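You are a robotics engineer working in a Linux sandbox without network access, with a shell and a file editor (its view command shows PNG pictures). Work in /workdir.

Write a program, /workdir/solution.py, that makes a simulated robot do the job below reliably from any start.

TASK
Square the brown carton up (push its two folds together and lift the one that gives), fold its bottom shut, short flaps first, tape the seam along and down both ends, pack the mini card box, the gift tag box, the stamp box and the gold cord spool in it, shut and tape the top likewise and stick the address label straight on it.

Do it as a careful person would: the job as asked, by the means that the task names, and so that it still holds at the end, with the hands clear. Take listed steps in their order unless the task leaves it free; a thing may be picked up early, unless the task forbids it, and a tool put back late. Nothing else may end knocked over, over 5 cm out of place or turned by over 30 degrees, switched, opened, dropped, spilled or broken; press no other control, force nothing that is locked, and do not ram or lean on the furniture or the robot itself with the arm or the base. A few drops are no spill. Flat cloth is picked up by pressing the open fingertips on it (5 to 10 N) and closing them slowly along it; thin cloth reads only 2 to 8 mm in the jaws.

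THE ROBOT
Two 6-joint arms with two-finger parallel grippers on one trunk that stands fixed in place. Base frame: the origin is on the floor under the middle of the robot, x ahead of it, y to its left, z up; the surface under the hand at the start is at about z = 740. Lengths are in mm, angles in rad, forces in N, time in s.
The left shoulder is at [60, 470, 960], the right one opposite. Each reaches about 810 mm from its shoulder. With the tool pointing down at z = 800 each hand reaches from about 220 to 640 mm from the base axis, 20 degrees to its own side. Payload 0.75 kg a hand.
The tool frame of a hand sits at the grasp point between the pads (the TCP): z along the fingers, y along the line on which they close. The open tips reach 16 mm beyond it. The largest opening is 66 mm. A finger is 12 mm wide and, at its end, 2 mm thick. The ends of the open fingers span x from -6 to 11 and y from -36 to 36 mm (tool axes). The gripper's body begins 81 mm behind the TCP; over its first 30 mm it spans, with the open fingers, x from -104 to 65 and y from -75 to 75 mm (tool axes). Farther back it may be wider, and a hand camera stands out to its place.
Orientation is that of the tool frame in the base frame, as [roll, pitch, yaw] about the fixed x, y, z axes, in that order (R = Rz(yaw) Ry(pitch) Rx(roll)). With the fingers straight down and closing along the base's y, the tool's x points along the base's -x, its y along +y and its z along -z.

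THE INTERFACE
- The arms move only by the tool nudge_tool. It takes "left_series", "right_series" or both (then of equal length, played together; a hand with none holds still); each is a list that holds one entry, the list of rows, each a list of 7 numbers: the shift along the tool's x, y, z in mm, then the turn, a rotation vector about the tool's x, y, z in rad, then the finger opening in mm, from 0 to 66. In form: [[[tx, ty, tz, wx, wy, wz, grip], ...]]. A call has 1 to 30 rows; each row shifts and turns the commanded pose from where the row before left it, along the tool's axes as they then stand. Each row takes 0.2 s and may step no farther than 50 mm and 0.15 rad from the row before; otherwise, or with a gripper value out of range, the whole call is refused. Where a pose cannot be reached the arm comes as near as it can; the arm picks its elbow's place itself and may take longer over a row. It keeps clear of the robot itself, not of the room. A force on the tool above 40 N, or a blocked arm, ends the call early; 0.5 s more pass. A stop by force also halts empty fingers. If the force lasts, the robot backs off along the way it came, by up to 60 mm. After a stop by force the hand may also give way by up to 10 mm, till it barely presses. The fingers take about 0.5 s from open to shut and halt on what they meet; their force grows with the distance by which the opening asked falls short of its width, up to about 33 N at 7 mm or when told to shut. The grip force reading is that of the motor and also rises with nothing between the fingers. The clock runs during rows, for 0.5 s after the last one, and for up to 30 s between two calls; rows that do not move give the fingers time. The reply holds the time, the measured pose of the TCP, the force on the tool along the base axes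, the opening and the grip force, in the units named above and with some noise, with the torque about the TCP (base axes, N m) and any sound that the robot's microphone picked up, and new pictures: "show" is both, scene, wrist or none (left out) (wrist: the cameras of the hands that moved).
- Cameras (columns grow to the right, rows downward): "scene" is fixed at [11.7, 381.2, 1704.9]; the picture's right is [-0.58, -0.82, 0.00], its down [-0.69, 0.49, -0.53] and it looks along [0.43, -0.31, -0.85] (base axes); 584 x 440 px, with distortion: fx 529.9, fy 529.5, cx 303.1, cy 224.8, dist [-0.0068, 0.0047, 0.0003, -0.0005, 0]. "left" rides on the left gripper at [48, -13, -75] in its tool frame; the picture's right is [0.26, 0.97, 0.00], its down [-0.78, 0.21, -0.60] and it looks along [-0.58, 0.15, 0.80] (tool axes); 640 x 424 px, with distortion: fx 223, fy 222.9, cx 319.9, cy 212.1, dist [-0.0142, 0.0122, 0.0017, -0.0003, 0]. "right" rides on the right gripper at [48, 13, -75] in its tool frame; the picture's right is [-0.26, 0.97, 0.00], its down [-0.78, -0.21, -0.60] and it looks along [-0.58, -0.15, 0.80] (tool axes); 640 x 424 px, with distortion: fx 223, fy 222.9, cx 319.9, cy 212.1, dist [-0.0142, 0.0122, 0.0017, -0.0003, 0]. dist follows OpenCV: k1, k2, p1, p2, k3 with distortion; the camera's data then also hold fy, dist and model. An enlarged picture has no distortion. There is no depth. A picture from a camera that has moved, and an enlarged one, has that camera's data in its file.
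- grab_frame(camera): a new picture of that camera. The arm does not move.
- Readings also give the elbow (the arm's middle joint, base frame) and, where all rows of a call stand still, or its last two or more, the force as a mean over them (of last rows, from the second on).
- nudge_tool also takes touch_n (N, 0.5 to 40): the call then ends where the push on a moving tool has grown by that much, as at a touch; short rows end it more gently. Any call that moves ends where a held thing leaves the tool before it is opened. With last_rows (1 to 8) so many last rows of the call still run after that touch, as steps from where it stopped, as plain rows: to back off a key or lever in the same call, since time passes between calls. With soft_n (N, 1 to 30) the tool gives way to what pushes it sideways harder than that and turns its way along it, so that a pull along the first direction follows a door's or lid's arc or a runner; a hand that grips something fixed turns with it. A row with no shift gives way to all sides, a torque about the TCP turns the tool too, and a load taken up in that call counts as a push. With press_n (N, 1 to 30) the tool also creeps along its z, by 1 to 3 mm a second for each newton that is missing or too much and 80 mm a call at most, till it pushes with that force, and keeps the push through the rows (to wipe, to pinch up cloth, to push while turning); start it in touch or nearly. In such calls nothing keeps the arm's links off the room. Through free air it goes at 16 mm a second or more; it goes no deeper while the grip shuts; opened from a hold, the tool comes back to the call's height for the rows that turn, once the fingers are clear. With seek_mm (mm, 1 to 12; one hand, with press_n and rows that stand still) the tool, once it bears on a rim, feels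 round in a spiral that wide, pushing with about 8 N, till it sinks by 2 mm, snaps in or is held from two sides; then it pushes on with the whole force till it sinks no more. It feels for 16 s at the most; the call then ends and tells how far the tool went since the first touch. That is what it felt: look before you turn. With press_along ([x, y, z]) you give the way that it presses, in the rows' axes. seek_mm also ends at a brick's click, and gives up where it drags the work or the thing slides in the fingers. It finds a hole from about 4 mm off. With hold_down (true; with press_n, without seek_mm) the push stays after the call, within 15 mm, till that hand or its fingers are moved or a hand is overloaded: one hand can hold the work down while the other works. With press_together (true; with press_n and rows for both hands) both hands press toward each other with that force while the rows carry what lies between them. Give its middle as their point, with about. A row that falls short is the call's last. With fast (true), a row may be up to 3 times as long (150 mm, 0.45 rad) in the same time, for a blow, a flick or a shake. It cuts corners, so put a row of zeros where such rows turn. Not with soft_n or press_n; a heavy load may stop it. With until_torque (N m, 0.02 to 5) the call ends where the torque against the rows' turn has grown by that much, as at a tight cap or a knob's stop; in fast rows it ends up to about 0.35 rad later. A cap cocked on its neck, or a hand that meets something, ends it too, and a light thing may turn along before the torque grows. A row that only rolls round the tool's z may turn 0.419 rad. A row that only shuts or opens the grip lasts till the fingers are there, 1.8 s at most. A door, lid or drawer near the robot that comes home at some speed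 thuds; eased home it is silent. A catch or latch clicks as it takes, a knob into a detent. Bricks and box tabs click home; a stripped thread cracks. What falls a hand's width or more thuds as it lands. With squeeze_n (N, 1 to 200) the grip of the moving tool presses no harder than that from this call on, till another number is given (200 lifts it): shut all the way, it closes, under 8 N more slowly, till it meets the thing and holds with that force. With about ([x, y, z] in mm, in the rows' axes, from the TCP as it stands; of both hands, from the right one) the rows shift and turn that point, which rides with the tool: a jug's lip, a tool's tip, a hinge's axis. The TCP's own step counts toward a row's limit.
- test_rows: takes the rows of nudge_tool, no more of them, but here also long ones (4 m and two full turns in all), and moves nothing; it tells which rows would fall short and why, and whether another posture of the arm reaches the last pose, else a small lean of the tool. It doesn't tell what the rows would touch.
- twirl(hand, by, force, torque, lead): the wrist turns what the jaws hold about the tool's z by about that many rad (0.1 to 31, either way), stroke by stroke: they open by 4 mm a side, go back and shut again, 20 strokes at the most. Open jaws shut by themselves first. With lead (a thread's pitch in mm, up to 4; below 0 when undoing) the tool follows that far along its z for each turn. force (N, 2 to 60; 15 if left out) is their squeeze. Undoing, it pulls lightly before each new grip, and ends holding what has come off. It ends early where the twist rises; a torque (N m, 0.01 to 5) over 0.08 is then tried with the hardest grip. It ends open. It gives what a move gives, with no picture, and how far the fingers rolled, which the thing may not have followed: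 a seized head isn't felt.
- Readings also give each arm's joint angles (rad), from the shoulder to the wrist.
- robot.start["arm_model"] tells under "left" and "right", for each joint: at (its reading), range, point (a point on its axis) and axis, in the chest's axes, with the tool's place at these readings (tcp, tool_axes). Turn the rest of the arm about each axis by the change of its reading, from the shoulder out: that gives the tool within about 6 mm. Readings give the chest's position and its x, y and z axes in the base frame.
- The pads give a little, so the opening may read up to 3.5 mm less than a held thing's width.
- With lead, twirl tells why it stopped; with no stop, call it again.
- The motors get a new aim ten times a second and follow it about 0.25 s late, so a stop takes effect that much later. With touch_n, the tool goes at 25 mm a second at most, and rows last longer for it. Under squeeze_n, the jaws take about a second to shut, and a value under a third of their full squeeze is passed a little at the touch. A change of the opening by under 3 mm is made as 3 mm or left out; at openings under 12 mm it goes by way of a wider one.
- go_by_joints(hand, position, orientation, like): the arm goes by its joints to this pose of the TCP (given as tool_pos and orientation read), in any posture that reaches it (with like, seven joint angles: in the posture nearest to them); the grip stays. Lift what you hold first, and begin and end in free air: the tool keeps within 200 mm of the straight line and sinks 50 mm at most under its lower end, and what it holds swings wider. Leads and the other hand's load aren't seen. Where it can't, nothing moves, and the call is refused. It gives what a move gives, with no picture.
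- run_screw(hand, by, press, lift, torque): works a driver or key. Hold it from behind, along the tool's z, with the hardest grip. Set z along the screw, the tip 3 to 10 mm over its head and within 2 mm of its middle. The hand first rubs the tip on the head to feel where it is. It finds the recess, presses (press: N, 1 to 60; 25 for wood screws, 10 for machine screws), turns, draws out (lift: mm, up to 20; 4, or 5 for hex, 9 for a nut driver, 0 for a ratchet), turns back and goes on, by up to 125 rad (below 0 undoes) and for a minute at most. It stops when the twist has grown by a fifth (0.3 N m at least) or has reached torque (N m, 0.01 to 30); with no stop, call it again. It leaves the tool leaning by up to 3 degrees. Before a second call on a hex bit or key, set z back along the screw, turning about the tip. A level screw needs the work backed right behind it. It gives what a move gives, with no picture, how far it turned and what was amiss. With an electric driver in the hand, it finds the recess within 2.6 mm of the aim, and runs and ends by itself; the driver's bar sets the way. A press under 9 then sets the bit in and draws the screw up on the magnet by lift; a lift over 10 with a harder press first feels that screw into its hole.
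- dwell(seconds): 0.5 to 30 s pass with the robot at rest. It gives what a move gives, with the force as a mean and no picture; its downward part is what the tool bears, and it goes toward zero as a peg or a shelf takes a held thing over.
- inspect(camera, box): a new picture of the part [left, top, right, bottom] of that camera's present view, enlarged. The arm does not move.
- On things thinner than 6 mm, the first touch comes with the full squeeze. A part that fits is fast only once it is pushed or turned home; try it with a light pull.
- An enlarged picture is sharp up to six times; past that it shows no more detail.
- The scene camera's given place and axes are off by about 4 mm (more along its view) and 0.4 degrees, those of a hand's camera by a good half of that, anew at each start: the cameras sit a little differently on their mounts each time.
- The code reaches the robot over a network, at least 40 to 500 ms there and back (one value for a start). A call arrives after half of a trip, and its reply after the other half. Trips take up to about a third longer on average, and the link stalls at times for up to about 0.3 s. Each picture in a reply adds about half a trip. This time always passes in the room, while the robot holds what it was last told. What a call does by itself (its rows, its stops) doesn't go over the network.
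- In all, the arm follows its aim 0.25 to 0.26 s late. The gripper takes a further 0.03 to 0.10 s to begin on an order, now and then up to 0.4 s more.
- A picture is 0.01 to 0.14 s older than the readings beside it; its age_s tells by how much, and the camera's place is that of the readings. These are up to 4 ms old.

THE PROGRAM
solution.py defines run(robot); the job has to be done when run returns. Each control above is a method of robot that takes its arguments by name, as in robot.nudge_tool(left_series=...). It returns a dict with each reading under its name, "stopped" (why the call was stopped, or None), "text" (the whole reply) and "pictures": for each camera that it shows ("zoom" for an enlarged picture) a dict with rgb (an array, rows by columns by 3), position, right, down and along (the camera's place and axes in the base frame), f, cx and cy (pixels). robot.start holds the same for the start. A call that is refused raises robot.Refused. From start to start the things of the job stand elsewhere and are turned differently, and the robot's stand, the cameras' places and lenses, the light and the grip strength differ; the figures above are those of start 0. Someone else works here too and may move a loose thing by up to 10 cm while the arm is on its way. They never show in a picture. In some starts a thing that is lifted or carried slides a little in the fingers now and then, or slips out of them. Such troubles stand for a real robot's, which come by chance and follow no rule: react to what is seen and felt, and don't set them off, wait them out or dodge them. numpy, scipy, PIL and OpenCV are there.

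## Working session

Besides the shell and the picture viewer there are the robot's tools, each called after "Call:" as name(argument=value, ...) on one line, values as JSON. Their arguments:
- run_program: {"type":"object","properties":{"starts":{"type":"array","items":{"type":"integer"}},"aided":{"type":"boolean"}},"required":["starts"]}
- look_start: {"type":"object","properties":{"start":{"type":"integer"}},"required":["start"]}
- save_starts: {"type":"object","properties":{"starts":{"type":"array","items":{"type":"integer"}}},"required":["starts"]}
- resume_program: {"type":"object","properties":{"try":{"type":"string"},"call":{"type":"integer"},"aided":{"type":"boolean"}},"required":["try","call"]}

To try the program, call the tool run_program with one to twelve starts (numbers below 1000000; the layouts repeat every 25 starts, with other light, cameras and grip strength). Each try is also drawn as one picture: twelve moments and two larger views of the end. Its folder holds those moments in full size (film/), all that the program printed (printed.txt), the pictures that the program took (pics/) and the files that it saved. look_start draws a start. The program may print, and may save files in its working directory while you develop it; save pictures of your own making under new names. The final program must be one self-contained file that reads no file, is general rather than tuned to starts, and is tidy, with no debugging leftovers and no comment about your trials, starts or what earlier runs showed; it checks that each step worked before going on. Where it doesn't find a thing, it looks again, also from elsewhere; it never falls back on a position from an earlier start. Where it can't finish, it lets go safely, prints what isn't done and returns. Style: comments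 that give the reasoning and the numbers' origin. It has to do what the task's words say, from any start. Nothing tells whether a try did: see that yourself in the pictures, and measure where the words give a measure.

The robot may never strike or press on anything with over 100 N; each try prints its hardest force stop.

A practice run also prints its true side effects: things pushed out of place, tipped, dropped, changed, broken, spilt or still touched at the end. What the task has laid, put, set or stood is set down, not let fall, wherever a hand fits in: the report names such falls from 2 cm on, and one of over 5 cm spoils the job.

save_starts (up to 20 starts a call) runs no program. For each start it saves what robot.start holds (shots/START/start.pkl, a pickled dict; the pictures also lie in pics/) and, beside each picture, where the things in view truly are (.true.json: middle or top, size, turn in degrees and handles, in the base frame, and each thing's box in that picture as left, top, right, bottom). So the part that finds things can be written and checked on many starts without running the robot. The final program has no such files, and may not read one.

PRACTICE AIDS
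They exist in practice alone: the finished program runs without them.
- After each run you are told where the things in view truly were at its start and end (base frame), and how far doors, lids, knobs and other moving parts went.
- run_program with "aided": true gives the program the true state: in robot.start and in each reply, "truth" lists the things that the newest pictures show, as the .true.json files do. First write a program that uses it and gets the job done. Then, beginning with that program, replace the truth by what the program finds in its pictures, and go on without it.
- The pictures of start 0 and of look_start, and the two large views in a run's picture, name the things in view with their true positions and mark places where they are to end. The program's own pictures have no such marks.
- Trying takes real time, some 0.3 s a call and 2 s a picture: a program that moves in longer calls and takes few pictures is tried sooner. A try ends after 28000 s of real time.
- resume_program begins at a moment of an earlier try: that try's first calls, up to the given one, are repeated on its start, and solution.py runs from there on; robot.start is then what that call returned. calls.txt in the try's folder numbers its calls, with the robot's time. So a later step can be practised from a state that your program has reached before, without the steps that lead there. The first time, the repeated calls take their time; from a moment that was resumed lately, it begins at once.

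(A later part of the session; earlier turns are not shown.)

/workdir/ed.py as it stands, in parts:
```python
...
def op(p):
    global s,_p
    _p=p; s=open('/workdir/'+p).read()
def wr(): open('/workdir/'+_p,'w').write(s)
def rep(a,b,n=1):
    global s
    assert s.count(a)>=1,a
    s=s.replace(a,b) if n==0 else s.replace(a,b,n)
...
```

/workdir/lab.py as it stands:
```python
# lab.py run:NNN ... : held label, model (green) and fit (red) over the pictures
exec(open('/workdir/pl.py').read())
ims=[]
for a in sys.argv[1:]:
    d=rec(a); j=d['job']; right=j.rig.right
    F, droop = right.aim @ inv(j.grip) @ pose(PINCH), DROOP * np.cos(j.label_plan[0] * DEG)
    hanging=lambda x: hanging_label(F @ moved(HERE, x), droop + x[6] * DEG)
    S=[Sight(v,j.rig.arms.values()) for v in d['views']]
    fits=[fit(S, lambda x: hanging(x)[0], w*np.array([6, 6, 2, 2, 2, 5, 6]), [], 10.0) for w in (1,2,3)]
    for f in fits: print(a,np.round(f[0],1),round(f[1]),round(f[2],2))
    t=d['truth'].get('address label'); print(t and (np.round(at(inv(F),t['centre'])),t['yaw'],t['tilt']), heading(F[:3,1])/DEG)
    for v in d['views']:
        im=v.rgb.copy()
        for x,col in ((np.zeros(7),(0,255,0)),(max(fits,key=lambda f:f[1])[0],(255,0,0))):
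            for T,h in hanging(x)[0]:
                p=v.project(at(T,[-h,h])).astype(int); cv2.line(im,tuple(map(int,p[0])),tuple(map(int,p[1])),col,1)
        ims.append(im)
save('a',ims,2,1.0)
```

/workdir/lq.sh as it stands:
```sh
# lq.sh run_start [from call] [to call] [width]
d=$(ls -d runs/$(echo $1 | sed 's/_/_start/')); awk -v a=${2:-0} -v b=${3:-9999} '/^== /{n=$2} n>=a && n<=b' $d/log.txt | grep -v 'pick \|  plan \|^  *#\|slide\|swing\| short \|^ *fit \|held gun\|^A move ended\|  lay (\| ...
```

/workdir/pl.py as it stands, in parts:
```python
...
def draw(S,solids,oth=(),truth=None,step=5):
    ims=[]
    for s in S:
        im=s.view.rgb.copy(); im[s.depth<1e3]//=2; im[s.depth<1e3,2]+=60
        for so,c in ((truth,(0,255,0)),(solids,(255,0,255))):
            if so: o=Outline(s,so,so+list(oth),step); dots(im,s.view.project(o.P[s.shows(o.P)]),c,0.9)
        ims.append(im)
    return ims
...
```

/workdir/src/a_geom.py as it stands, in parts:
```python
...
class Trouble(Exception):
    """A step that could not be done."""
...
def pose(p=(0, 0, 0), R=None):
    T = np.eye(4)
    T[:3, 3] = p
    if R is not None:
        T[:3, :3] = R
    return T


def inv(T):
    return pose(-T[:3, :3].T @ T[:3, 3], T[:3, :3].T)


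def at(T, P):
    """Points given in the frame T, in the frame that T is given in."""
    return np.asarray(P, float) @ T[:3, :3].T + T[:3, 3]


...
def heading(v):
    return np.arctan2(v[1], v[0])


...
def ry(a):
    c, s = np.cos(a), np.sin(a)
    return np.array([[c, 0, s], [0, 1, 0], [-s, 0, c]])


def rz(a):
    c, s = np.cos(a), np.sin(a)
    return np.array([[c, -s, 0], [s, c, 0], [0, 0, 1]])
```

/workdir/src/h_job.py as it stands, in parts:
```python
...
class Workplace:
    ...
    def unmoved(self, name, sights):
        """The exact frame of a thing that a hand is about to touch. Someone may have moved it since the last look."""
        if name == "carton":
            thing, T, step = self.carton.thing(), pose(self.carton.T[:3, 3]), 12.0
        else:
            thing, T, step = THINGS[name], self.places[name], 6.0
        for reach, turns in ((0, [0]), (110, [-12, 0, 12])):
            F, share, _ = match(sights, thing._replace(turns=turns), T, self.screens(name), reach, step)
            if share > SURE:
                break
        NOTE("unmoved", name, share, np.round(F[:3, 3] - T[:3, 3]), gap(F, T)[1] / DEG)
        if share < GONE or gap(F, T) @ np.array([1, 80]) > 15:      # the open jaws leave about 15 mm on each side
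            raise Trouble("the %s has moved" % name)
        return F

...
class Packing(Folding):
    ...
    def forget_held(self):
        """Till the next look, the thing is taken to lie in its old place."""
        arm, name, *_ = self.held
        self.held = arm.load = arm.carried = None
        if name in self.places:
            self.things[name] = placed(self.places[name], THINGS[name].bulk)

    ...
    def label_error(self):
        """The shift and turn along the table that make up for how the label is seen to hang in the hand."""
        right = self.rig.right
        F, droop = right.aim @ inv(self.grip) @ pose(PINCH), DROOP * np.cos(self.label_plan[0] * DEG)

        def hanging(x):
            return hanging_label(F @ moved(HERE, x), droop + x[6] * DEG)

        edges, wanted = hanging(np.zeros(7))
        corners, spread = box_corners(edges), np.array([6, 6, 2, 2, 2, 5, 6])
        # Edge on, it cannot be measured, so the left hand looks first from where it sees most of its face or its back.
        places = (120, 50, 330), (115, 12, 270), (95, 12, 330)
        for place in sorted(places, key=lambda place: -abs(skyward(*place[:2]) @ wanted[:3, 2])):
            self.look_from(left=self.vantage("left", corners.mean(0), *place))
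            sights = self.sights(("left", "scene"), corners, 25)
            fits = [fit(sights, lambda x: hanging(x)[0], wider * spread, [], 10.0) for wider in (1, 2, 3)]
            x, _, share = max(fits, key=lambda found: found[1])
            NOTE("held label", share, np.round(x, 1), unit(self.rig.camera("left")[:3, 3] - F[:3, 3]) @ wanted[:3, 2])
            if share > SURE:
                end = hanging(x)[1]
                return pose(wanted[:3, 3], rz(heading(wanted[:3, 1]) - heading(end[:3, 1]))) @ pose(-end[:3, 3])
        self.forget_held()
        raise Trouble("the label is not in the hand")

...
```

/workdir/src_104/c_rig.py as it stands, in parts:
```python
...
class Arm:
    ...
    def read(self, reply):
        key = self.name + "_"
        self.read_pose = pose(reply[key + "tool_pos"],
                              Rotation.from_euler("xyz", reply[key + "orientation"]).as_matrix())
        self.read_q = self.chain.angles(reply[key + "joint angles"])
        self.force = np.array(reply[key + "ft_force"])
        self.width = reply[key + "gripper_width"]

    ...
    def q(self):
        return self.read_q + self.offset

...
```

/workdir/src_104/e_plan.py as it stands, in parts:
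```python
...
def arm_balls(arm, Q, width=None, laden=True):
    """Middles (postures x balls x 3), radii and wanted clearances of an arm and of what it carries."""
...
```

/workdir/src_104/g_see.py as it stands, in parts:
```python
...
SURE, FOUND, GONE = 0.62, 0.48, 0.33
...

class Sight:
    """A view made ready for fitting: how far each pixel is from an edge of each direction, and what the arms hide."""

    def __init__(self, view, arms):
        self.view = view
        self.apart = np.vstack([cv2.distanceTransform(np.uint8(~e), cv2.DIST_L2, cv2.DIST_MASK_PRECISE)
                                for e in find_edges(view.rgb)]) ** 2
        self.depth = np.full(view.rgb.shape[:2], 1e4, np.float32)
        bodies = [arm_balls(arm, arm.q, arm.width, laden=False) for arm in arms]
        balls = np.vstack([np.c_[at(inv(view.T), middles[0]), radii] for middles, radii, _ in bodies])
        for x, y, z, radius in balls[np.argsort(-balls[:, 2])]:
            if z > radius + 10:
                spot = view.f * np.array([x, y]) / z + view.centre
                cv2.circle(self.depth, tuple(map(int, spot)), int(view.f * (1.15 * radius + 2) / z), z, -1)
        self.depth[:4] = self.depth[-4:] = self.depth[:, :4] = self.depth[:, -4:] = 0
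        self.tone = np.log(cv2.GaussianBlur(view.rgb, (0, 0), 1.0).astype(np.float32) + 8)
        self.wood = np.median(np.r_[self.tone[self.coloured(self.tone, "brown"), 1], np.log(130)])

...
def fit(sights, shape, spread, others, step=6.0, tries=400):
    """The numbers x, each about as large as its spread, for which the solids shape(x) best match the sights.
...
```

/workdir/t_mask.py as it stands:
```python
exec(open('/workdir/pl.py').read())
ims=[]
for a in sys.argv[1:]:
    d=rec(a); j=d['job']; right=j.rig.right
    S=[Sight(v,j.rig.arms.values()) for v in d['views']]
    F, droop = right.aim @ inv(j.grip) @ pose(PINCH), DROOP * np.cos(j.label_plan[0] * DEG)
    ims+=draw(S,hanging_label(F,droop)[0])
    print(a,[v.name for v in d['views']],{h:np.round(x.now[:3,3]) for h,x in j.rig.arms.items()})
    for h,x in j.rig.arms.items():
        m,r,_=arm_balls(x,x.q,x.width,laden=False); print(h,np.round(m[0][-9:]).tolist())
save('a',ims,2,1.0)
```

View /workdir/v/a.png

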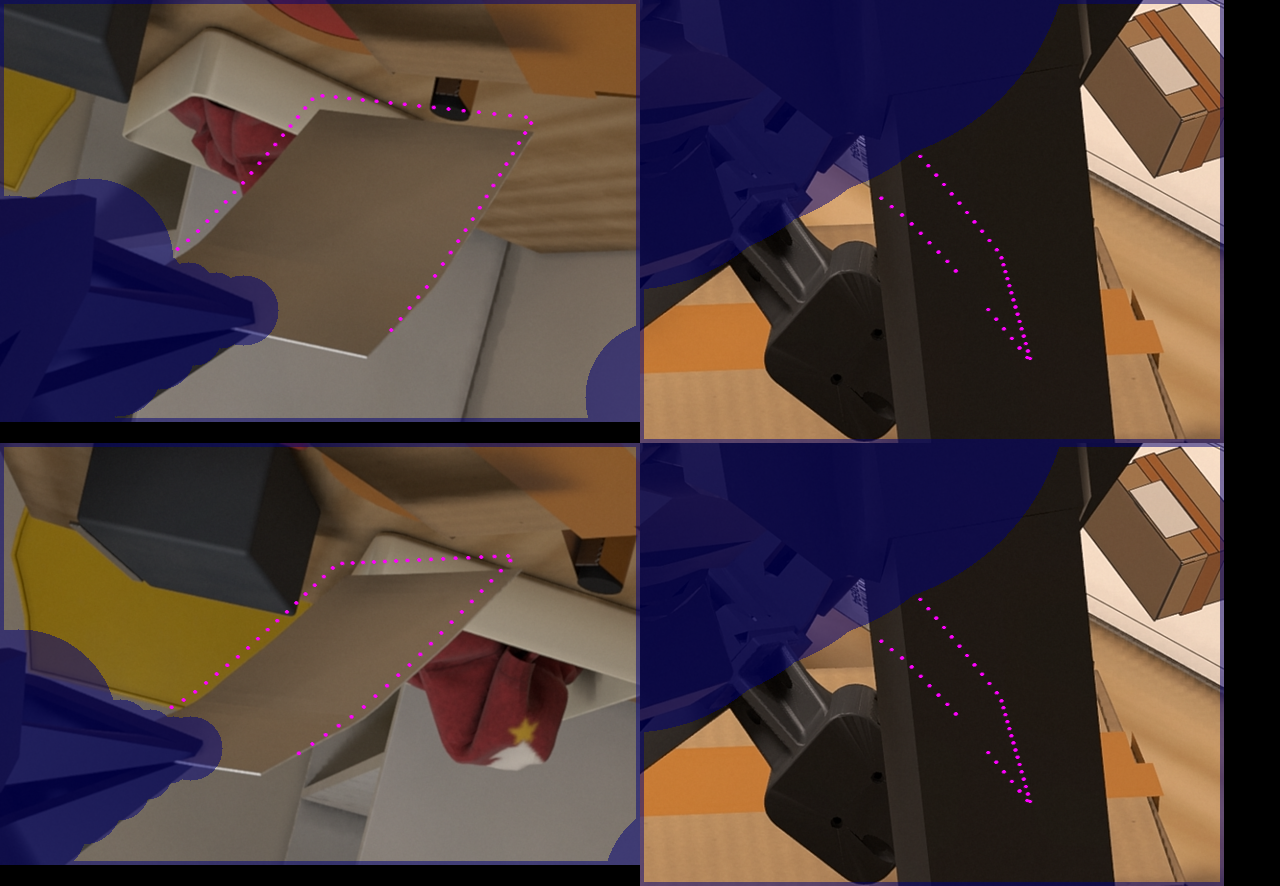

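```bash
cd /workdir && cat src/b_kin.py && sed -n 1,289p src/c_rig.py
```

```text
class Chain:
    """One arm: waist, shoulder, elbow and a wrist whose three axes meet in a point.

    Its angles are those of the readings without the unused third one; waist, forearm roll and
    tool roll are signed so that the same formulas serve both arms.
    """

    def __init__(self, model, chest):
        used = [0, 1, 3, 4, 5, 6]
        point = np.array(model["point"])[used] + chest
        self.side = 1 if point[0][1] > 0 else -1
        self.sign = np.array([-self.side, 1, 1, -self.side, 1, -self.side])
        self.limit = np.sort(np.array(model["range"])[used] * self.sign[:, None], axis=1)
        self.shoulder = point[1]
        upper = point[2] - point[1]
        self.upper = np.linalg.norm(upper)
        self.fore = np.linalg.norm(point[4] - point[2])
        self.hand = np.linalg.norm(np.array(model["tcp"]) + chest - point[4])
        q = self.angles(model["at"])
        self.crook = np.arctan2(upper @ level(q[0]), upper[2]) - q[1]

    def angles(self, reading):
        return np.array(reading)[[0, 1, 3, 4, 5, 6]] * self.sign

    def reading(self, q):
        return np.insert(q * self.sign, 2, 0.0).tolist()

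    def links(self, q):
        """Elbow, wrist, the six joint axes and the tool's pose."""
        R0 = rz(q[0])
        elbow = self.shoulder + self.upper * (R0 @ ry(q[1] + self.crook)[:, 2])
        R2 = R0 @ ry(q[1] + q[2])
        wrist = elbow + self.fore * R2[:, 2]
        R4 = R2 @ rz(q[3]) @ ry(q[4])
        R = R4 @ rz(q[5])
        joint_axes = np.array([Z, R0[:, 1], R0[:, 1], R2[:, 2], R4[:, 1], R[:, 2]])
        return elbow, wrist, joint_axes, pose(wrist + self.hand * R[:, 2], R)

    def forward(self, q):
        return self.links(q)[3]

    def jacobian(self, q):
        elbow, wrist, a, T = self.links(q)
        arms = T[:3, 3] - np.array([self.shoulder, self.shoulder, elbow, wrist, wrist, wrist])
        return np.vstack([np.cross(a, arms).T, a.T])

    def inverse(self, T, near=None, flip=None):
        """Angles for a tool pose (elbow up); a pose out of reach gives the stretched arm.

        Of the two wrist postures it takes the one nearer to `near`, or the one named by `flip`.
        """
        w = T[:3, 3] - self.hand * T[:3, 2] - self.shoulder
        waist = np.arctan2(w[1], w[0])
        d = np.linalg.norm(w)
        bend = np.arccos(np.clip((d * d - self.upper ** 2 - self.fore ** 2) / (2 * self.upper * self.fore), -1, 1))
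        lean = np.arctan2(np.hypot(w[0], w[1]), w[2]) - np.arctan2(
            self.fore * np.sin(bend), self.upper + self.fore * np.cos(bend))
        M = (rz(waist) @ ry(lean + bend)).T @ T[:3, :3]
        found = []
        for s in ((1, -1) if flip is None else (-1,) if flip else (1,)):
            q = np.array([waist, lean - self.crook, bend + self.crook, np.arctan2(s * M[1, 2], s * M[0, 2]),
                          s * np.arccos(np.clip(M[2, 2], -1, 1)), np.arctan2(s * M[2, 1], -s * M[2, 0])])
            if near is not None:
                q[[3, 5]] = near[[3, 5]] + wrap(q[[3, 5]] - near[[3, 5]])
            found.append(q)
        return found[0] if near is None else min(found, key=lambda q: np.abs(q - near).sum())

    def weight(self, q, load=None):
        """Torque of gravity about each joint (N m); load is (kg, point in the tool frame)."""
        elbow, wrist, a, T = self.links(q)
        s = self.shoulder
        # Masses (kg) of an arm of this build, each with the last joint that carries it.
        parts = [(0.8, s + 0.7 * (elbow - s), 1), (0.8, elbow + 0.35 * (wrist - elbow), 2),
                 (0.3, elbow + 0.85 * (wrist - elbow), 3), (0.4, wrist + 45 * T[:3, 2], 4),
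                 (0.7, wrist + 115 * T[:3, 2] - 10 * T[:3, 0], 5)]
        if load is not None:
            parts.append((load[0], at(T, load[1]), 5))
        pivots = np.array([s, s, elbow, wrist, wrist, wrist])
        torque = np.zeros(6)
        for mass, centre, last in parts:
            d = centre - pivots[:last + 1]
            torque[:last + 1] += 9.81e-3 * mass * (d[:, 0] * a[:last + 1, 1] - d[:, 1] * a[:last + 1, 0])
        return torque

    def room(self, q):
        """How far (rad) the angles are from the nearest joint stop or from the stretched arm."""
        return min((q - self.limit[:, 0]).min(), (self.limit[:, 1] - q).min(), q[2] - self.crook - 0.05)


# ---------------------------------------------------------------------------
# Pictures and motion.
# ---------------------------------------------------------------------------
TABLE = 740.0           # the table's height, the time of a row and the widest opening, as the robot's manual gives them
ROW_S = 0.2
OPEN = 66.0
JOINT_SPEED = 1.2       # rad/s in straight moves; a nearly straight wrist would else whip round
# Fitted to commanded and read joint angles: how far the soft joints give under the arm's own weight and yield to other
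# torque (rad per N m), and by how much their friction leaves them behind the command.
JOINT_GIVE = np.array([0.13, 0.13, 0.12, 0.9, 0.7, 2.0]) * DEG
JOINT_YIELD = np.array([0.75, 0.28, 0.25, 0.9, 0.7, 2.5]) * DEG
JOINT_DRAG = np.array([0.27, 0.6, 0.48, 0.12, 0.13, 0.28]) * DEG


def camera_pose(picture):
    u, _, vt = np.linalg.svd(np.column_stack([picture["right"], picture["down"], picture["along"]]))
    return pose(picture["position"], u @ vt)


class View:
    """A picture without distortion, the pose of its camera (x right, y down, z along) and its arm's joint readings."""

    def __init__(self, picture, T, name, read_q=None):
        self.T, self.name, self.read_q = T, name, read_q
        self.f = float(picture["f"])
        self.centre = np.array([picture["cx"], picture["cy"]]) - 0.5        # counted from the pixels' middles
        self.rgb = np.ascontiguousarray(picture["rgb"])
        if picture.get("dist") is not None:
            K = np.array([[self.f, 0, self.centre[0]], [0, picture["fy"], self.centre[1]], [0, 0, 1]])
            even = K.copy()
            even[1, 1] = self.f
            maps = cv2.initUndistortRectifyMap(K, np.array(picture["dist"], float), None, even,
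                                               self.rgb.shape[1::-1], cv2.CV_32FC1)
            self.rgb = cv2.remap(self.rgb, *maps, cv2.INTER_CUBIC, borderMode=cv2.BORDER_REPLICATE)
        self.size = np.array(self.rgb.shape[1::-1])

    @property
    def eye(self):
        return self.T[:3, 3]

    def project(self, P):
        Q = (np.asarray(P, float) - self.eye) @ self.T[:3, :3]
        return self.f * Q[..., :2] / np.maximum(Q[..., 2:], 1.0) + self.centre

    def rays(self, uv):
        xy = (np.asarray(uv, float) - self.centre) / self.f
        d = np.concatenate([xy, np.ones_like(xy[..., :1])], -1) @ self.T[:3, :3].T
        return d / np.linalg.norm(d, axis=-1, keepdims=True)

    def hit(self, uv, height):
        """Where the rays of these pixels cross a level plane."""
        d = self.rays(uv)
        return self.eye + d * ((height - self.eye[2]) / np.minimum(d[..., 2:], -1e-3))

    def holds(self, uv, margin=2):
        return ((uv >= margin) & (uv <= self.size - 1 - margin)).all(-1)


def sample(image, uv):
    """Values of an image at pixel places of any array shape."""
    flat = np.clip(uv, -9, 9999).astype(np.float32).reshape(-1, 2)
    n = len(flat)
    grid = np.concatenate([flat, np.zeros((512 - n % 512, 2), np.float32)]).reshape(-1, 512, 2)
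    values = cv2.remap(image, grid, None, cv2.INTER_LINEAR)
    return values.reshape(-1, *image.shape[2:])[:n].reshape(uv.shape[:-1] + image.shape[2:])


class Arm:
    """What is known of one arm. `aim` is where the tool should truly be, `command` what the robot holds."""

    def __init__(self, name, start):
        self.name = name
        self.stated = Chain(start["arm_model"][name], np.array(start["chest position"]))
        self.chain = copy.copy(self.stated)     # with the shoulder where it truly is
        self.offset = np.zeros(6)       # true minus read joint angles, from the calibration
        self.mount = np.eye(4)          # the camera's true pose in its stated pose
        self.load = None                # mass (kg) and middle (tool frame) of what the hand holds
        self.carried = None             # balls that cover it
        self.grip = OPEN
        self.read(start)
        self.resume()

    def read(self, reply):
        key = self.name + "_"
        self.read_pose = pose(reply[key + "tool_pos"],
                              Rotation.from_euler("xyz", reply[key + "orientation"]).as_matrix())
        self.read_q = self.chain.angles(reply[key + "joint angles"])
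        self.force = np.array(reply[key + "ft_force"])
        self.width = reply[key + "gripper_width"]

    def resume(self):
        """Go on from where the arm stands, as the robot does after a stop."""
        self.aim_q = self.q
        self.command = self.read_pose
        self.drag = np.zeros(6)
        self.bias = np.zeros(6)

    @property
    def q(self):
        return self.read_q + self.offset

    @property
    def now(self):
        return self.chain.forward(self.q)

    @property
    def aim(self):
        return self.chain.forward(self.aim_q)

    @property
    def flipped(self):
        """Whether the wrist is bent backward."""
        return self.aim_q[4] < 0

    def solve(self, T):
        """Angles for a tool pose, with the wrist bent the way that it is now."""
        return self.chain.inverse(T, flip=self.flipped)

    def leg(self, A, B):
        """Distance, angle and the largest turn of a joint between two tool poses."""
        return (*gap(A, B), np.abs(wrap(self.solve(A) - self.solve(B))).max())

    def order(self, q):
        """The pose to command so that the joints truly come to q, in spite of sag and friction."""
        self.drag = np.clip(self.drag + 4 * (q - self.aim_q), -JOINT_DRAG, JOINT_DRAG)
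        self.bias = self.bias * np.exp(-np.abs(q - self.aim_q).max())
        self.aim_q = q
        own = self.chain.weight(q)
        sag = JOINT_GIVE * own + JOINT_YIELD * (self.chain.weight(q, self.load) - own)
        return self.stated.forward(q - self.offset - sag + self.drag + self.bias)

    def pressing(self, T, force, point=(0, 0, 16)):
        """The aim that leaves the tool at T while this point of it pushes with the force (N, base frame)."""
        q = self.solve(T)
        torque = self.chain.jacobian(q).T @ np.r_[force, np.cross(T[:3, :3] @ point, force)] / 1000
        return self.chain.forward(q + JOINT_YIELD * torque)

    def row(self, q):
        """The next row toward these angles, kept just within the limits of 50 mm and 0.15 rad."""
        step = inv(self.command) @ self.order(q)
        shift, turn = step[:3, 3], rotvec(step[:3, :3])
        cut = min(1.0, 49.0 / (np.linalg.norm(shift) + 1e-9), 0.147 / (np.linalg.norm(turn) + 1e-9))
        shift, turn = np.round(shift * cut, 1), np.round(turn * cut, 3)
        self.command = self.command @ pose(shift, rot(turn))
        return shift.tolist() + turn.tolist() + [float(self.grip)]


class Rig:
    """The robot, moved and seen in true coordinates."""

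    def __init__(self, robot):
        self.robot = robot
        self.arms = {h: Arm(h, robot.start) for h in HANDS}
        self.left, self.right = self.arms["left"], self.arms["right"]
        self.lenses = {c: {k: v for k, v in p.items() if k != "rgb"} | {"size": p["rgb"].shape[1::-1]}
                       for c, p in robot.start["pictures"].items()}
        self.scene_pose = camera_pose(self.lenses["scene"])
        self.heard = ""
        for h, arm in self.arms.items():
            arm.camera = inv(arm.read_pose) @ camera_pose(self.lenses[h])

    def call(self, control, **arguments):
        try:
            reply = getattr(self.robot, control)(**arguments)
        except self.robot.Refused as refusal:
            raise Trouble("the robot refused: %s" % refusal)
        for h, arm in self.arms.items():
            if h + "_tool_pos" in reply:
                arm.read(reply)
        self.heard += " ".join(line for line in reply["text"].split("\n") if "heard:" in line)
        return reply

    def camera(self, name):
        if name == "scene":
            return self.scene_pose
        arm = self.arms[name]
        return arm.now @ arm.camera @ arm.mount

    def look(self, name, points=None, margin=1.15):
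        """A picture; with points, enlarged (6 times at most) so that it just shows them."""
        T, lens = self.camera(name), self.lenses[name]
        origin = T, name, self.arms[name].read_q if name in HANDS else None
        if points is not None:
            Q = at(inv(T), points).reshape(-1, 3)
            uv = lens["f"] * Q[:, :2] / np.maximum(Q[:, 2:], 1.0) + [lens["cx"], lens["cy"]]
            size = np.array(lens["size"], float)
            low, high = np.clip(uv.min(0), 0, size), np.clip(uv.max(0), 0, size)
            half = size / 2 * np.clip(((high - low) / size).max() * margin, 1 / 6, 1)
            if half[0] < 0.45 * size[0]:
                middle = np.clip((low + high) / 2, half, size - half)
                box = np.round(np.r_[middle - half, middle + half]).astype(int).tolist()
                return View(self.call("inspect", camera=name, box=box)["pictures"]["zoom"], *origin)
        return View(self.call("grab_frame", camera=name)["pictures"][name], *origin)

    def play(self, joints, **options):
        """Run the arms through these true joint angles, one row each. Tells whether all rows ran."""
        count = len(next(iter(joints.values())))
        for first in range(0, count, 30):
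            series = {h + "_series": [[self.arms[h].row(q) for q in qs[first:first + 30]]] for h, qs in joints.items()}
            reply = self.call("nudge_tool", **series, **options)
            if reply["stopped"] or "out of reach" in reply["text"]:
                print("A move ended early: %s." % (reply["stopped"] or "out of reach"))
                self.anchor()
                return False
        return True

    def move(self, speed=150.0, spin=0.6, rest=0, squeeze=None, **paths):
        """Straight moves through the given poses; both hands pass their poses at the same moments."""
        paths = {h: [self.arms[h].aim] + (list(p) if isinstance(p, list) else [p]) for h, p in paths.items()}
        legs = max(len(p) for p in paths.values())
        paths = {h: p + p[-1:] * (legs - len(p)) for h, p in paths.items()}
        steps = np.max([[self.arms[h].leg(a, b) for a, b in zip(p, p[1:])] for h, p in paths.items()], 0)
        clock = np.r_[0, np.cumsum(np.maximum((steps / [speed, spin, JOINT_SPEED]).max(1), 1e-3))]
        # Every corner of a long leg gets a row of its own; short legs are run through.
        marks = [0.0]
        for a, b in zip(clock, clock[1:]):
            if b - marks[-1] > 0.6 * ROW_S or b == clock[-1]:
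                rows = max(1, int(np.ceil((b - marks[-1]) / ROW_S - 0.05)))
                marks += np.linspace(marks[-1], b, rows + 1)[1:].tolist()
        joints = {}
        for h, path in paths.items():
            chain, q, joints[h] = self.arms[h].chain, self.arms[h].aim_q, []
            for t in marks[1:] + marks[-1:] * rest:
                k = min(np.searchsorted(clock, t - 1e-9) - 1, legs - 2)
                q = chain.inverse(blend(path[k], path[k + 1], (t - clock[k]) / (clock[k + 1] - clock[k])), q)
                joints[h].append(q)
        return self.play(joints, **({} if squeeze is None else {"squeeze_n": squeeze}))

    def rows_of(self, rest=0, pace=0.45, **ways):
        """Postures, one a row, that take the arms through these true joint angles and end together."""
        joints = {}
        for h, way in ways.items():
            arm, joints[h] = self.arms[h], []
            for a, b in zip([arm.aim_q] + way, way):
                poses = [arm.chain.forward(k) for k in np.linspace(a, b, 9)]
                far, turn = np.array([gap(*pair) for pair in zip(poses, poses[1:])]).max(0) * 8
                count = max(np.abs(b - a).max() / (2 * pace * ROW_S), far / (100 * pace), turn / (0.3 * pace))
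                joints[h] += list(np.linspace(a, b, int(count) + 3)[1:])
        count = max(len(qs) for qs in joints.values()) + 1 + rest
        return {h: qs + qs[-1:] * (count - len(qs)) for h, qs in joints.items()}

    def jump(self, hand, q):
        """Let the robot plan the way to these true joint angles; this may change the wrist posture."""
        arm = self.arms[hand]
        arm.bias = np.zeros(6)
        T = arm.order(q)
        try:
            reply = self.call("go_by_joints", hand=hand, position=T[:3, 3].tolist(),
                              orientation=Rotation.from_matrix(T[:3, :3]).as_euler("xyz").tolist(),
                              like=arm.chain.reading(q - arm.offset))
        except Trouble as refusal:
            reply = {"stopped": str(refusal)}
        if reply["stopped"]:
            print("A move ended early: %s." % reply["stopped"])
            arm.resume()
            return False
        arm.command = T
        arm.aim_q = arm.chain.inverse(arm.aim, arm.q)
        return True

    def anchor(self, rise=0.0):
        """Fix the commanded pose by a move to it. Rows count from it, but a stop changes it and no reading tells it."""
        for arm in self.arms.values():
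            arm.resume()
        for h, arm in self.arms.items():
            self.jump(h, arm.q - [0, rise, 0, 0, 0, 0])

    def settle(self, *hands, tolerance=1.2, tries=3):
        """In free air, trim the commands till the tools stand at their aims."""
        for _ in range(tries):
            late = [arm for h, arm in self.arms.items()
                    if h in hands and gap(arm.now, arm.aim) @ np.array([1, 100]) > tolerance + 0.5]
            if not late:
                return
            for arm in late:
                error = arm.aim_q - arm.q
                error[np.abs(error) < 0.0012] = 0
                arm.bias = arm.bias + 0.8 * error
                arm.drag = np.where(error == 0, arm.drag, np.sign(error) * JOINT_DRAG)
            self.play({arm.name: [arm.aim_q] * 3 for arm in late})

    def fingers(self, squeeze=None, rows=4, **widths):
        """Open or shut the jaws; they take up to 4 rows for it, and 6 under a set squeeze."""
        for h, width in widths.items():
            self.arms[h].grip = width
        self.play({h: [self.arms[h].aim_q] * rows for h in widths},
                  **({} if squeeze is None else {"squeeze_n": squeeze}))
```

```bash
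cd /workdir && cat > e1.py <<'EOF'
exec(open('/workdir/ed.py').read())
op('src/g_see.py')
rep('''class Sight:
    """A view made''','''def arm_cover(arm):
    """Rows of x, y, z and radius: the balls of an arm as it stands, and more along the bar of its upper arm."""
    (middles,), radii, _ = arm_balls(arm, arm.q, arm.width, laden=False)
    bar = arm.chain.shoulder + np.outer(np.linspace(0, arm.chain.upper, 14), rz(arm.q[0]) @ ry(arm.q[1]) @ Z)
    return np.c_[np.r_[middles, bar], np.r_[radii, [24.0] * 14]]


class Sight:
    """A view made''')
rep('''        bodies = [arm_balls(arm, arm.q, arm.width, laden=False) for arm in arms]
        balls = np.vstack([np.c_[at(inv(view.T), middles[0]), radii] for middles, radii, _ in bodies])
''','''        balls = np.vstack([arm_cover(arm) for arm in arms])
        balls[:, :3] = at(inv(view.T), balls[:, :3])
''')
wr()
EOF
python3 e1.py; sh b.sh; sed -i 's/im\[s.depth<1e3\]\/\/=2; im\[s.depth<1e3,2\]+=60/im[s.depth<9e3]\/\/=2; im[s.depth<9e3,2]+=60/' pl.py; python3 lab.py 105_226:683 105_226:687 104_226:687 104_239:719 104_235:696 104_229:703 104_231:694; python3 t_mask.py 105_226:683
```

```text
105_226:683 [-0.1  0.2  0.7 -0.6 -1.   0.2 -1. ] 91 0.94
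105_226:683 [ 0.2  0.2  1.  -0.5 -2.4  0.1  0.5] 91 0.94
105_226:683 [ 0.6  0.1  0.9 -0.4 -3.6 -0.   1.8] 91 0.95
(array([43.,  1., -8.]), -127.0, 49) 53.44267955494648
105_226:687 [ 0.5  0.6  0.4 -0.4 -1.1  0.5 -1.3] 92 0.95
105_226:687 [ 0.6  0.6  0.6 -0.3 -2.1  0.3 -0.1] 92 0.95
105_226:687 [ 44.6 -24.5   9.5   2.5   3.5  -8.2 -10.3] 108 0.8
(array([43.,  1., -8.]), -126.0, 49) 53.44267955494648
104_226:687 [-0.2 -1.8  0.1 -0.2 -0.2  3.3 -4.2] 55 0.89
104_226:687 [-0.6 -0.4 -0.4 -0.4 -0.5  2.3 -4.2] 55 0.89
104_226:687 [ 3.9 -0.2  3.1 -0.9 -0.4  0.7 -1. ] 54 0.9
(array([40.,  3., -8.]), -125.0, 50) 53.44267955494648
104_239:719 [-0.5 -1.6  0.5 -0.3 -1.9 -0.3 -0.9] 144 0.92
104_239:719 [ 1.2 -1.2  0.1  0.5 -2.2  1.   1.4] 145 0.91
104_239:719 [ 1.2 -1.2 -0.1  0.5 -3.   0.9  2.2] 145 0.92
(array([ 41.,  -1., -10.]), -124.0, 49) 56.12109378049051
104_235:696 [ 1.3  3.3  0.4  0.  -0.6  0.5 -2.2] 83 0.94
104_235:696 [ 1.1  3.6  0.7  0.1 -0.8  0.6 -1.9] 82 0.94
104_235:696 [-0.4  3.6  0.2 -0.9 -0.5 -2.8 -3. ] 68 0.88
(array([ 38.,   2., -11.]), -126.0, 42) 53.37162293946325
104_229:703 [ 3.7  2.7  1.4  0.5 -0.6 -0.6 -1.1] 123 0.96
104_229:703 [ 3.8  2.8  2.5  0.3 -1.2 -0.6 -0.2] 123 0.96
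104_229:703 [ 3.7  2.7  3.   0.2 -1.7 -0.5  0.4] 123 0.96
(array([46.,  6., -7.]), 52.0, 50) -127.02742908233995
104_231:694 [-3.2 -0.6  0.9  0.4 -1.4  0.9 -0.5] 166 0.97
104_231:694 [-3.3 -0.9  1.3  0.4 -2.9  0.9  1.4] 166 0.97
104_231:694 [-3.2 -1.   1.4  0.3 -3.9  0.8  2.5] 166 0.97
(array([41., -1., -8.]), 54.0, 43) -126.45699580870144
105_226:683 ['left', 'scene'] {'left': array([357., 115., 969.]), 'right': array([379., -30., 958.])}
left [[322.0, 211.0, 1031.0], [310.0, 243.0, 1052.0], [299.0, 276.0, 1073.0], [118.0, 427.0, 1258.0], [148.0, 402.0, 1226.0], [178.0, 376.0, 1195.0], [209.0, 351.0, 1164.0], [239.0, 325.0, 1133.0], [270.0, 300.0, 1102.0]]
right [[276.0, -71.0, 1004.0], [242.0, -85.0, 1019.0], [207.0, -98.0, 1034.0], [116.0, -319.0, 1216.0], [131.0, -282.0, 1185.0], [146.0, -245.0, 1155.0], [162.0, -208.0, 1124.0], [177.0, -171.0, 1094.0], [193.0, -134.0, 1063.0]]
```

View /workdir/v/a.png

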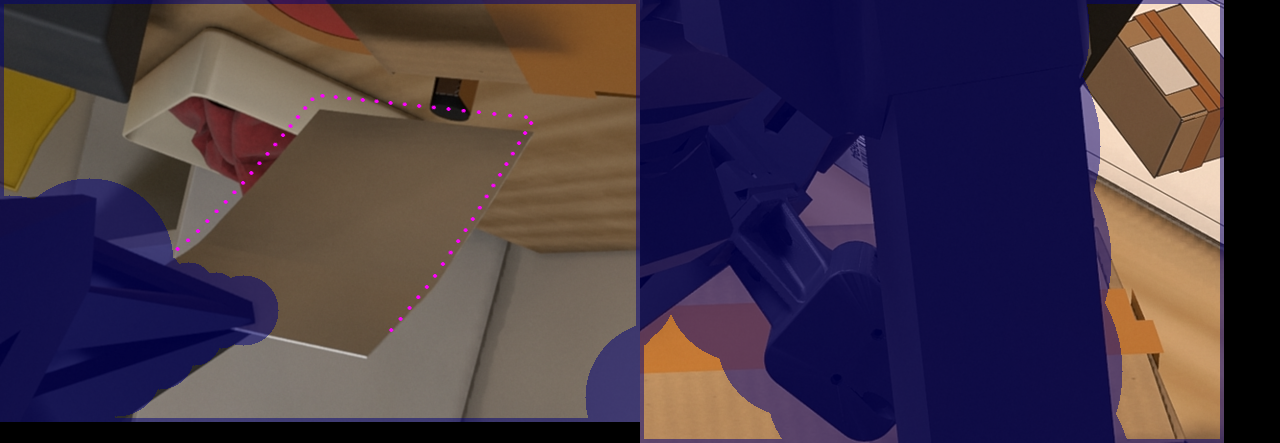

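```bash
cd /workdir && cat > e1.py <<'EOF'
exec(open('/workdir/ed.py').read())
op('src/h_job.py')
rep('''        places = (120, 50, 330), (115, 12, 270), (95, 12, 330)
''','''        places, fits = [(120, 50, 330), (115, 12, 270), (95, 12, 330)], []
''')
rep('''            fits = [fit(sights, lambda x: hanging(x)[0], wider * spread, [], 10.0) for wider in (1, 2, 3)]
            x, _, share = max(fits, key=lambda found: found[1])
''','''            fits += [fit(sights, lambda x: hanging(x)[0], wider * spread, [], 10.0) for wider in (1, 2, 3)]
            x, _, share = max(fits, key=lambda found: found[2])
''')
rep('''            if share > SURE:
                end = hanging(x)[1]
                return pose(wanted[:3, 3], rz(heading(wanted[:3, 1]) - heading(end[:3, 1]))) @ pose(-end[:3, 3])
        self.forget_held()
        raise Trouble("the label is not in the hand")
''','''            if share > 0.85:        # hanging free, it shows nearly all of its edge
                break
        if share < SURE:
            self.forget_held()
            raise Trouble("the label is not in the hand")
        end = hanging(x)[1]
        return pose(wanted[:3, 3], rz(heading(wanted[:3, 1]) - heading(end[:3, 1]))) @ pose(-end[:3, 3])
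''')
wr()
EOF
python3 e1.py; sh b.sh
```

```text
(no output)
```

Call:
resume_program(try="104_start226", call=662, aided=true)

```text
start 226: the program ran to its end; ended at 1282 s after 48 calls; force stops 0; side effects: none; picture: runs/107_start226/film.png
truly, at the start (base frame, mm): brown carton middle [378.0, 127.0, 742.0], turned -97.0 degrees; mini card box middle [526.0, 371.0, 761.0], turned -96.0 degrees; brown carton inside top [334.0, 132.0, 823.0], turned -97.0 degrees; gift tag box middle [436.0, 378.0, 758.0], turned -101.0 degrees; stamp box middle [355.0, 438.0, 759.0], turned -94.0 degrees; gold cord spool middle [342.0, 344.0, 761.0], turned 82.0 degrees; address label middle [331.0, -429.0, 815.0], turned -70.0 degrees; brown carton back bottom flap middle [267.0, -20.0, 751.0], turned to 0.0 degrees (shut 90.0, open 0.0); brown carton back wall middle [358.0, -32.0, 751.0], turned to 178.0 degrees (shut 90.0, open 0.0); brown carton right bottom flap middle [267.0, -51.0, 745.0], turned to -0.0 degrees (shut 90.0, open 0.0); goods tray middle [437.0, 383.0, 745.0], turned -98.0 degrees; brown carton front bottom flap middle [287.0, 138.0, 742.0], turned to 0.0 degrees (shut 90.0, open 0.0); brown carton left bottom flap middle [295.0, 168.0, 748.0], turned to 0.0 degrees (shut 90.0, open 0.0); brown carton back top flap middle [448.0, -44.0, 751.0], turned to 0.0 degrees (shut 90.0, open 0.0); brown carton left wall middle [382.0, 157.0, 748.0], turned to 2.0 degrees (shut 90.0, open 0.0); brown carton front top flap middle [469.0, 115.0, 742.0], turned to 0.0 degrees (shut 90.0, open 0.0)
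truly, at the end (base frame, mm): brown carton middle [467.0, 72.0, 792.0], turned -36.0 degrees; address label middle [400.0, -28.0, 845.0], turned -127.0 degrees; brown carton left top flap middle [365.0, 47.0, 839.0], turned to 89.9 degrees (shut 90.0, open 0.0); brown carton back top flap middle [399.0, -31.0, 843.0], turned to 90.2 degrees (shut 90.0, open 0.0); brown carton front top flap middle [443.0, 39.0, 843.0], turned to 90.2 degrees (shut 90.0, open 0.0); brown carton left wall middle [331.0, 70.0, 792.0], turned to 87.6 degrees (shut 90.0, open 0.0); brown carton right top flap middle [477.0, -40.0, 839.0], turned to 89.9 degrees (shut 90.0, open 0.0); brown carton back wall middle [375.0, -64.0, 792.0], turned to 92.4 degrees (shut 90.0, open 0.0); red tape gun middle [429.0, -223.0, 769.0], turned 2.0 degrees; brown carton right wall middle [511.0, -62.0, 792.0], turned to 87.6 degrees (shut 90.0, open 0.0); label feeder middle [355.0, -420.0, 777.0], turned -70.0 degrees; goods tray middle [437.0, 383.0, 745.0], turned -98.0 degrees
truly, parts that move: brown carton back bottom flap turns from 90 (shut) to 0 (open) degrees: 0 at the start, 0 to 0 on the way, 0 at the end; brown carton back wall turns from 90 (shut) to 0 (open) degrees: 178 at the start, 92.4 to 178 on the way, 92.4 at the end; brown carton right bottom flap turns from 90 (shut) to 0 (open) degrees: -0 at the start, -0 to 89.7 on the way, 89.7 at the end; brown carton front bottom flap turns from 90 (shut) to 0 (open) degrees: 0 at the start, 0 to 0 on the way, 0 at the end; brown carton left bottom flap turns from 90 (shut) to 0 (open) degrees: 0 at the start, 0 to 0 on the way, 0 at the end; brown carton back top flap turns from 90 (shut) to 0 (open) degrees: 0 at the start, 0 to 90.2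 on the way, 90.2 at the end; brown carton left wall turns from 90 (shut) to 0 (open) degrees: 2 at the start, 2 to 87.6 on the way, 87.6 at the end; brown carton front top flap turns from 90 (shut) to 0 (open) degrees: 0 at the start, 0 to 90.3 on the way, 90.2 at the end
The carton is packed, taped and labelled; the label is 0.7 degrees off the seam.
```

```bash
cd /workdir && for d in runs/0[7-9]*_start* runs/1*_start*; do [ -f $d/log.txt ] && awk -v d=$d '/^== /{s=$0} /left the tool/ && /call/ {print d, s, substr($0,1,120)}' $d/log.txt; done | grep -v take_label; ls runs | tail -50 | tr '\n' ' '; sh lq.sh 106_234 | head -40
```

```text
runs/072_start31 == checkpoint over at call 291, t=596.9    [call 383] stopped in row 4 (left hand): the held thing left the tool; the commanded pose is now the measured one
runs/089_start108 == 428 pack gift tag box    [call 442] stopped in row 4 (left hand): the held thing left the tool; the commanded pose is now the measured one
runs/101_start203 == 387 pack mini card box    [call 403] stopped in row 4 (left hand): the held thing left the tool; the commanded pose is now the measured one
runs/101_start207 == 339 seal     [call 370] stopped in row 9 (right hand): the held thing left the tool; the commanded pose is now the measured one
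runs/104_start234 == 465 pack gold cord spool    [call 480] stopped in row 4 (left hand): the held thing left the tool; the commanded pose is now the measured one
runs/104_start234 == 604 seal     [call 634] stopped in row 23 (right hand): the held thing left the tool; the commanded pose is now the measured one
runs/106_start234 == 604 seal     [call 634] stopped in row 8 (right hand): the held thing left the tool; the commanded pose is now the measured one
runs/106_start234 == 649 seal     [call 676] stopped in row 17 (right hand): the held thing left the tool; the commanded pose is now the measured one
089_start102 089_start104 089_start108 090_start101 091_start108 092_start101 093_start108 094_start102 094_start103 094_start104 094_start106 094_start120 094_start124 095_start106 096_start106 097_start106 098_start106 099_start106 100_start106 101_start201 101_start203 101_start205 101_start206 101_start207 101_start221 102_start200 102_start209 102_start211 102_start212 102_start213 102_start214 103_start215 103_start216 103_start217 103_start218 103_start219 103_start222 103_start223 103_start225 104_start226 104_start228 104_start229 104_start231 104_start234 104_start235 104_start238 104_start239 105_start226 106_start234 107_start226 == 604 seal ;located [608] tape [619 -323] -5 e[4 1 2]
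 shut [-42.17 -0.07 1.86] 0.86
[621] K[423 -9 793] hd -36  skew 92 F0[90,90,90,90] err 6
 unmoved tape gun 0.84 [ 1. -1. -0.] 0.17
 [call 634] stopped in row 8 (right hand): the held thing left the tool; the commanded pose is now the measured one
Trouble: a move did not run through.
 ['seal', 'take_gun', 'move', 'ran']
 seek 0.80
[642] K[418 -7 794] hd -36  skew 93 F0[91,53,88,54] err 5
[649] K[419 -7 794] hd -36  skew 92 F0[93,54,89,54] err 4
== 649 seal ;located [653] tape [614 -335] -15 e[4 2 2]
 shut [-40.43 1.17 2.23] 0.87
[666] K[420 -7 793] hd -36  skew 92 F0[90,90,90,90] err 6
 unmoved tape gun 0.85 [ 1. -3. 0.] 0.10
 [call 676] stopped in row 17 (right hand): the held thing left the tool; the commanded pose is now the measured one
Trouble: a move did not run through.
 ['seal', 'take_gun', 'move', 'ran']
 seek 0.80
[683] K[417 -6 793] hd -36  skew 92 F0[91,54,88,54] err 5
[690] K[418 -6 794] hd -36  skew 92 F0[93,54,89,54] err 4
== 690 seal ;located [694] tape [603 -363] -35 e[5 1 2]
 shut [-42.42 1.15 1.64] 0.87
[708] K[419 -6 793] hd -36  skew 92 F0[90,90,90,90] err 6
 unmoved tape gun 0.84 [ 1. -1. 1.] 0.30
 roller [726] [149 9 33] w22 err [1 2 -1 1 3 -1]
 roller [730] [146 3 -12] w22 err [1 3 -2 2 3 -1]
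 736 rip, snap, rip; 737 snap, rip; roller [741] [107 12 16] w22 err [1 3 -1 2 3 -1]
 745 rip; 746 rip, rip; roller [751] [16 -1 22] w22 err [1 3 -2 2 3 -2]
 758 rip, rip; 759 rip, rip; roller [763] [-147 -5 -2] w22 err [5 1 -1 5 1 0]
 769 rip; 770 rip; 771 snap, rip; 772 snap;[785] K[417 -5 793] hd -36  skew 92 F0[90,90,90,90] err 5
 tape TTTTTTTTTTTTTTTTTTTTT
 tails far 0.44 90 near 0.52 90
== 785 take_label ;located [789] label [349 -436] -7 e[4 -1 0]
 unmoved label feeder 0.72 [ 8. -8. -2.] 0.37
== 798 lay_label ; held label 0.97 [-6.1 2.4 3.1 0.3 -2.4 -0.7 -0.5] 0.96
== 816 press_label ;[821] K[418 -7 793] hd -36  skew 92 F0[90,90,90,90] err 5
 label at [ -2.49 -37.36 0.7 ] 0.79
[833] K[418 -7 793] hd -36  skew 92 F0[90,90,90,90] err 5
 label at [ -2.08 -37.47 -0.3 ] 0.79
The carton is packed, taped and labelled; the label is 0.8 degrees off the seam.
```

```bash
cd /workdir && grep -n -A14 "pack gold" runs/104_start234/log.txt | cut -c1-220 | head -70; cat runs/106_start234/printed.txt | head -20; ls runs/106_start234 runs/106_start234/film | head -60
```

```text
213:== 465 pack gold cord spool
214-   pick look left 0.13 (165,62,0)
215-located [469] gold [363 306] 94 e[3 0 0]
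216-   pick pack the gold cord spool left 1.46 (30,0,8,10)
217-   unmoved gold cord spool 0.90 [ 0. -0.  1.] 0.01
218-   [call 480] stopped in row 4 (left hand): the held thing left the tool; the commanded pose is now the measured one
219-A move ended early: stopped in row 4 (left hand): the held thing left the tool; the commanded pose is now the measured one.
220-Trouble: a move did not run through.
221-   ['pack', 'move', 'ran']
222-   seek 0.73
223-carton [486] K[400 47 795] hd -91 up[0 0 57] skew 92 F0[0,-21,1,-23] err 4
224-   pick look left 0.05 (112,46,0)
225-   pick look right 0.00 (-112,46,0)
226-   fit 531.85 0.77
227-carton [491] K[400 47 795] hd -90 up[0 0 57] skew 92 F0[0,-21,0,-23] err 3
228:== 491 pack gold cord spool
229-   pick look left 0.06 (165,62,0)
230-   pick look left 0.03 (165,62,0)
231-   pick look left 0.10 (115,62,0)
232-located [503] gold [303 279] 94 e[-1 -1 0]
233-   pick pack the gold cord spool left 1.61 (330,0,8,10)
234-   unmoved gold cord spool 0.82 [-2. -1. -0.] 0.02
235-   unmoved carton 0.68 [ 0. -0.  0.] 0.14
236-== 525 fold_short right True
237-   plan [1] 0.89 (left,(70,-40,1))
238-   short right 1 0.89 1.98 (25,165,42,58)
239-   plan [3] 0.15 (left,(-70,0,-1))
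240-   short right 3 0.15 2.50 (15,225,42,58)
241-   unmoved carton 0.75 [ 0. -1. -1.] 0.24
242-   pick look left 0.08 (112,46,0)
Trouble: a move did not run through.
Trouble: a move did not run through.
The carton is packed, taped and labelled; the label is 0.8 degrees off the seam.
runs/106_start234:
calls.txt
ck_604.pkl
ck_649.pkl
ck_690.pkl
ck_785.pkl
ck_798.pkl
ck_816.pkl
film
film.png
log.txt
pics
printed.txt
see_608.pkl
see_612.pkl
see_621.pkl
see_625.pkl
see_642.pkl
see_649.pkl
see_653.pkl
see_657.pkl
see_666.pkl
see_670.pkl
see_683.pkl
see_690.pkl
see_694.pkl
see_698.pkl
see_708.pkl
see_712.pkl
see_726.pkl
see_730.pkl
see_741.pkl
see_751.pkl
see_763.pkl
see_785.pkl
see_789.pkl
see_795.pkl
see_806.pkl
see_809.pkl
see_821.pkl
see_833.pkl
solution.py

runs/106_start234/film:
00_0s.png
01_33s.png
02_133s.png
03_193s.png
04_274s.png
05_391s.png
06_542s.png
07_746s.png
08_1022s.png
09_1196s.png
10_1398s.png
11_1553s.png
```

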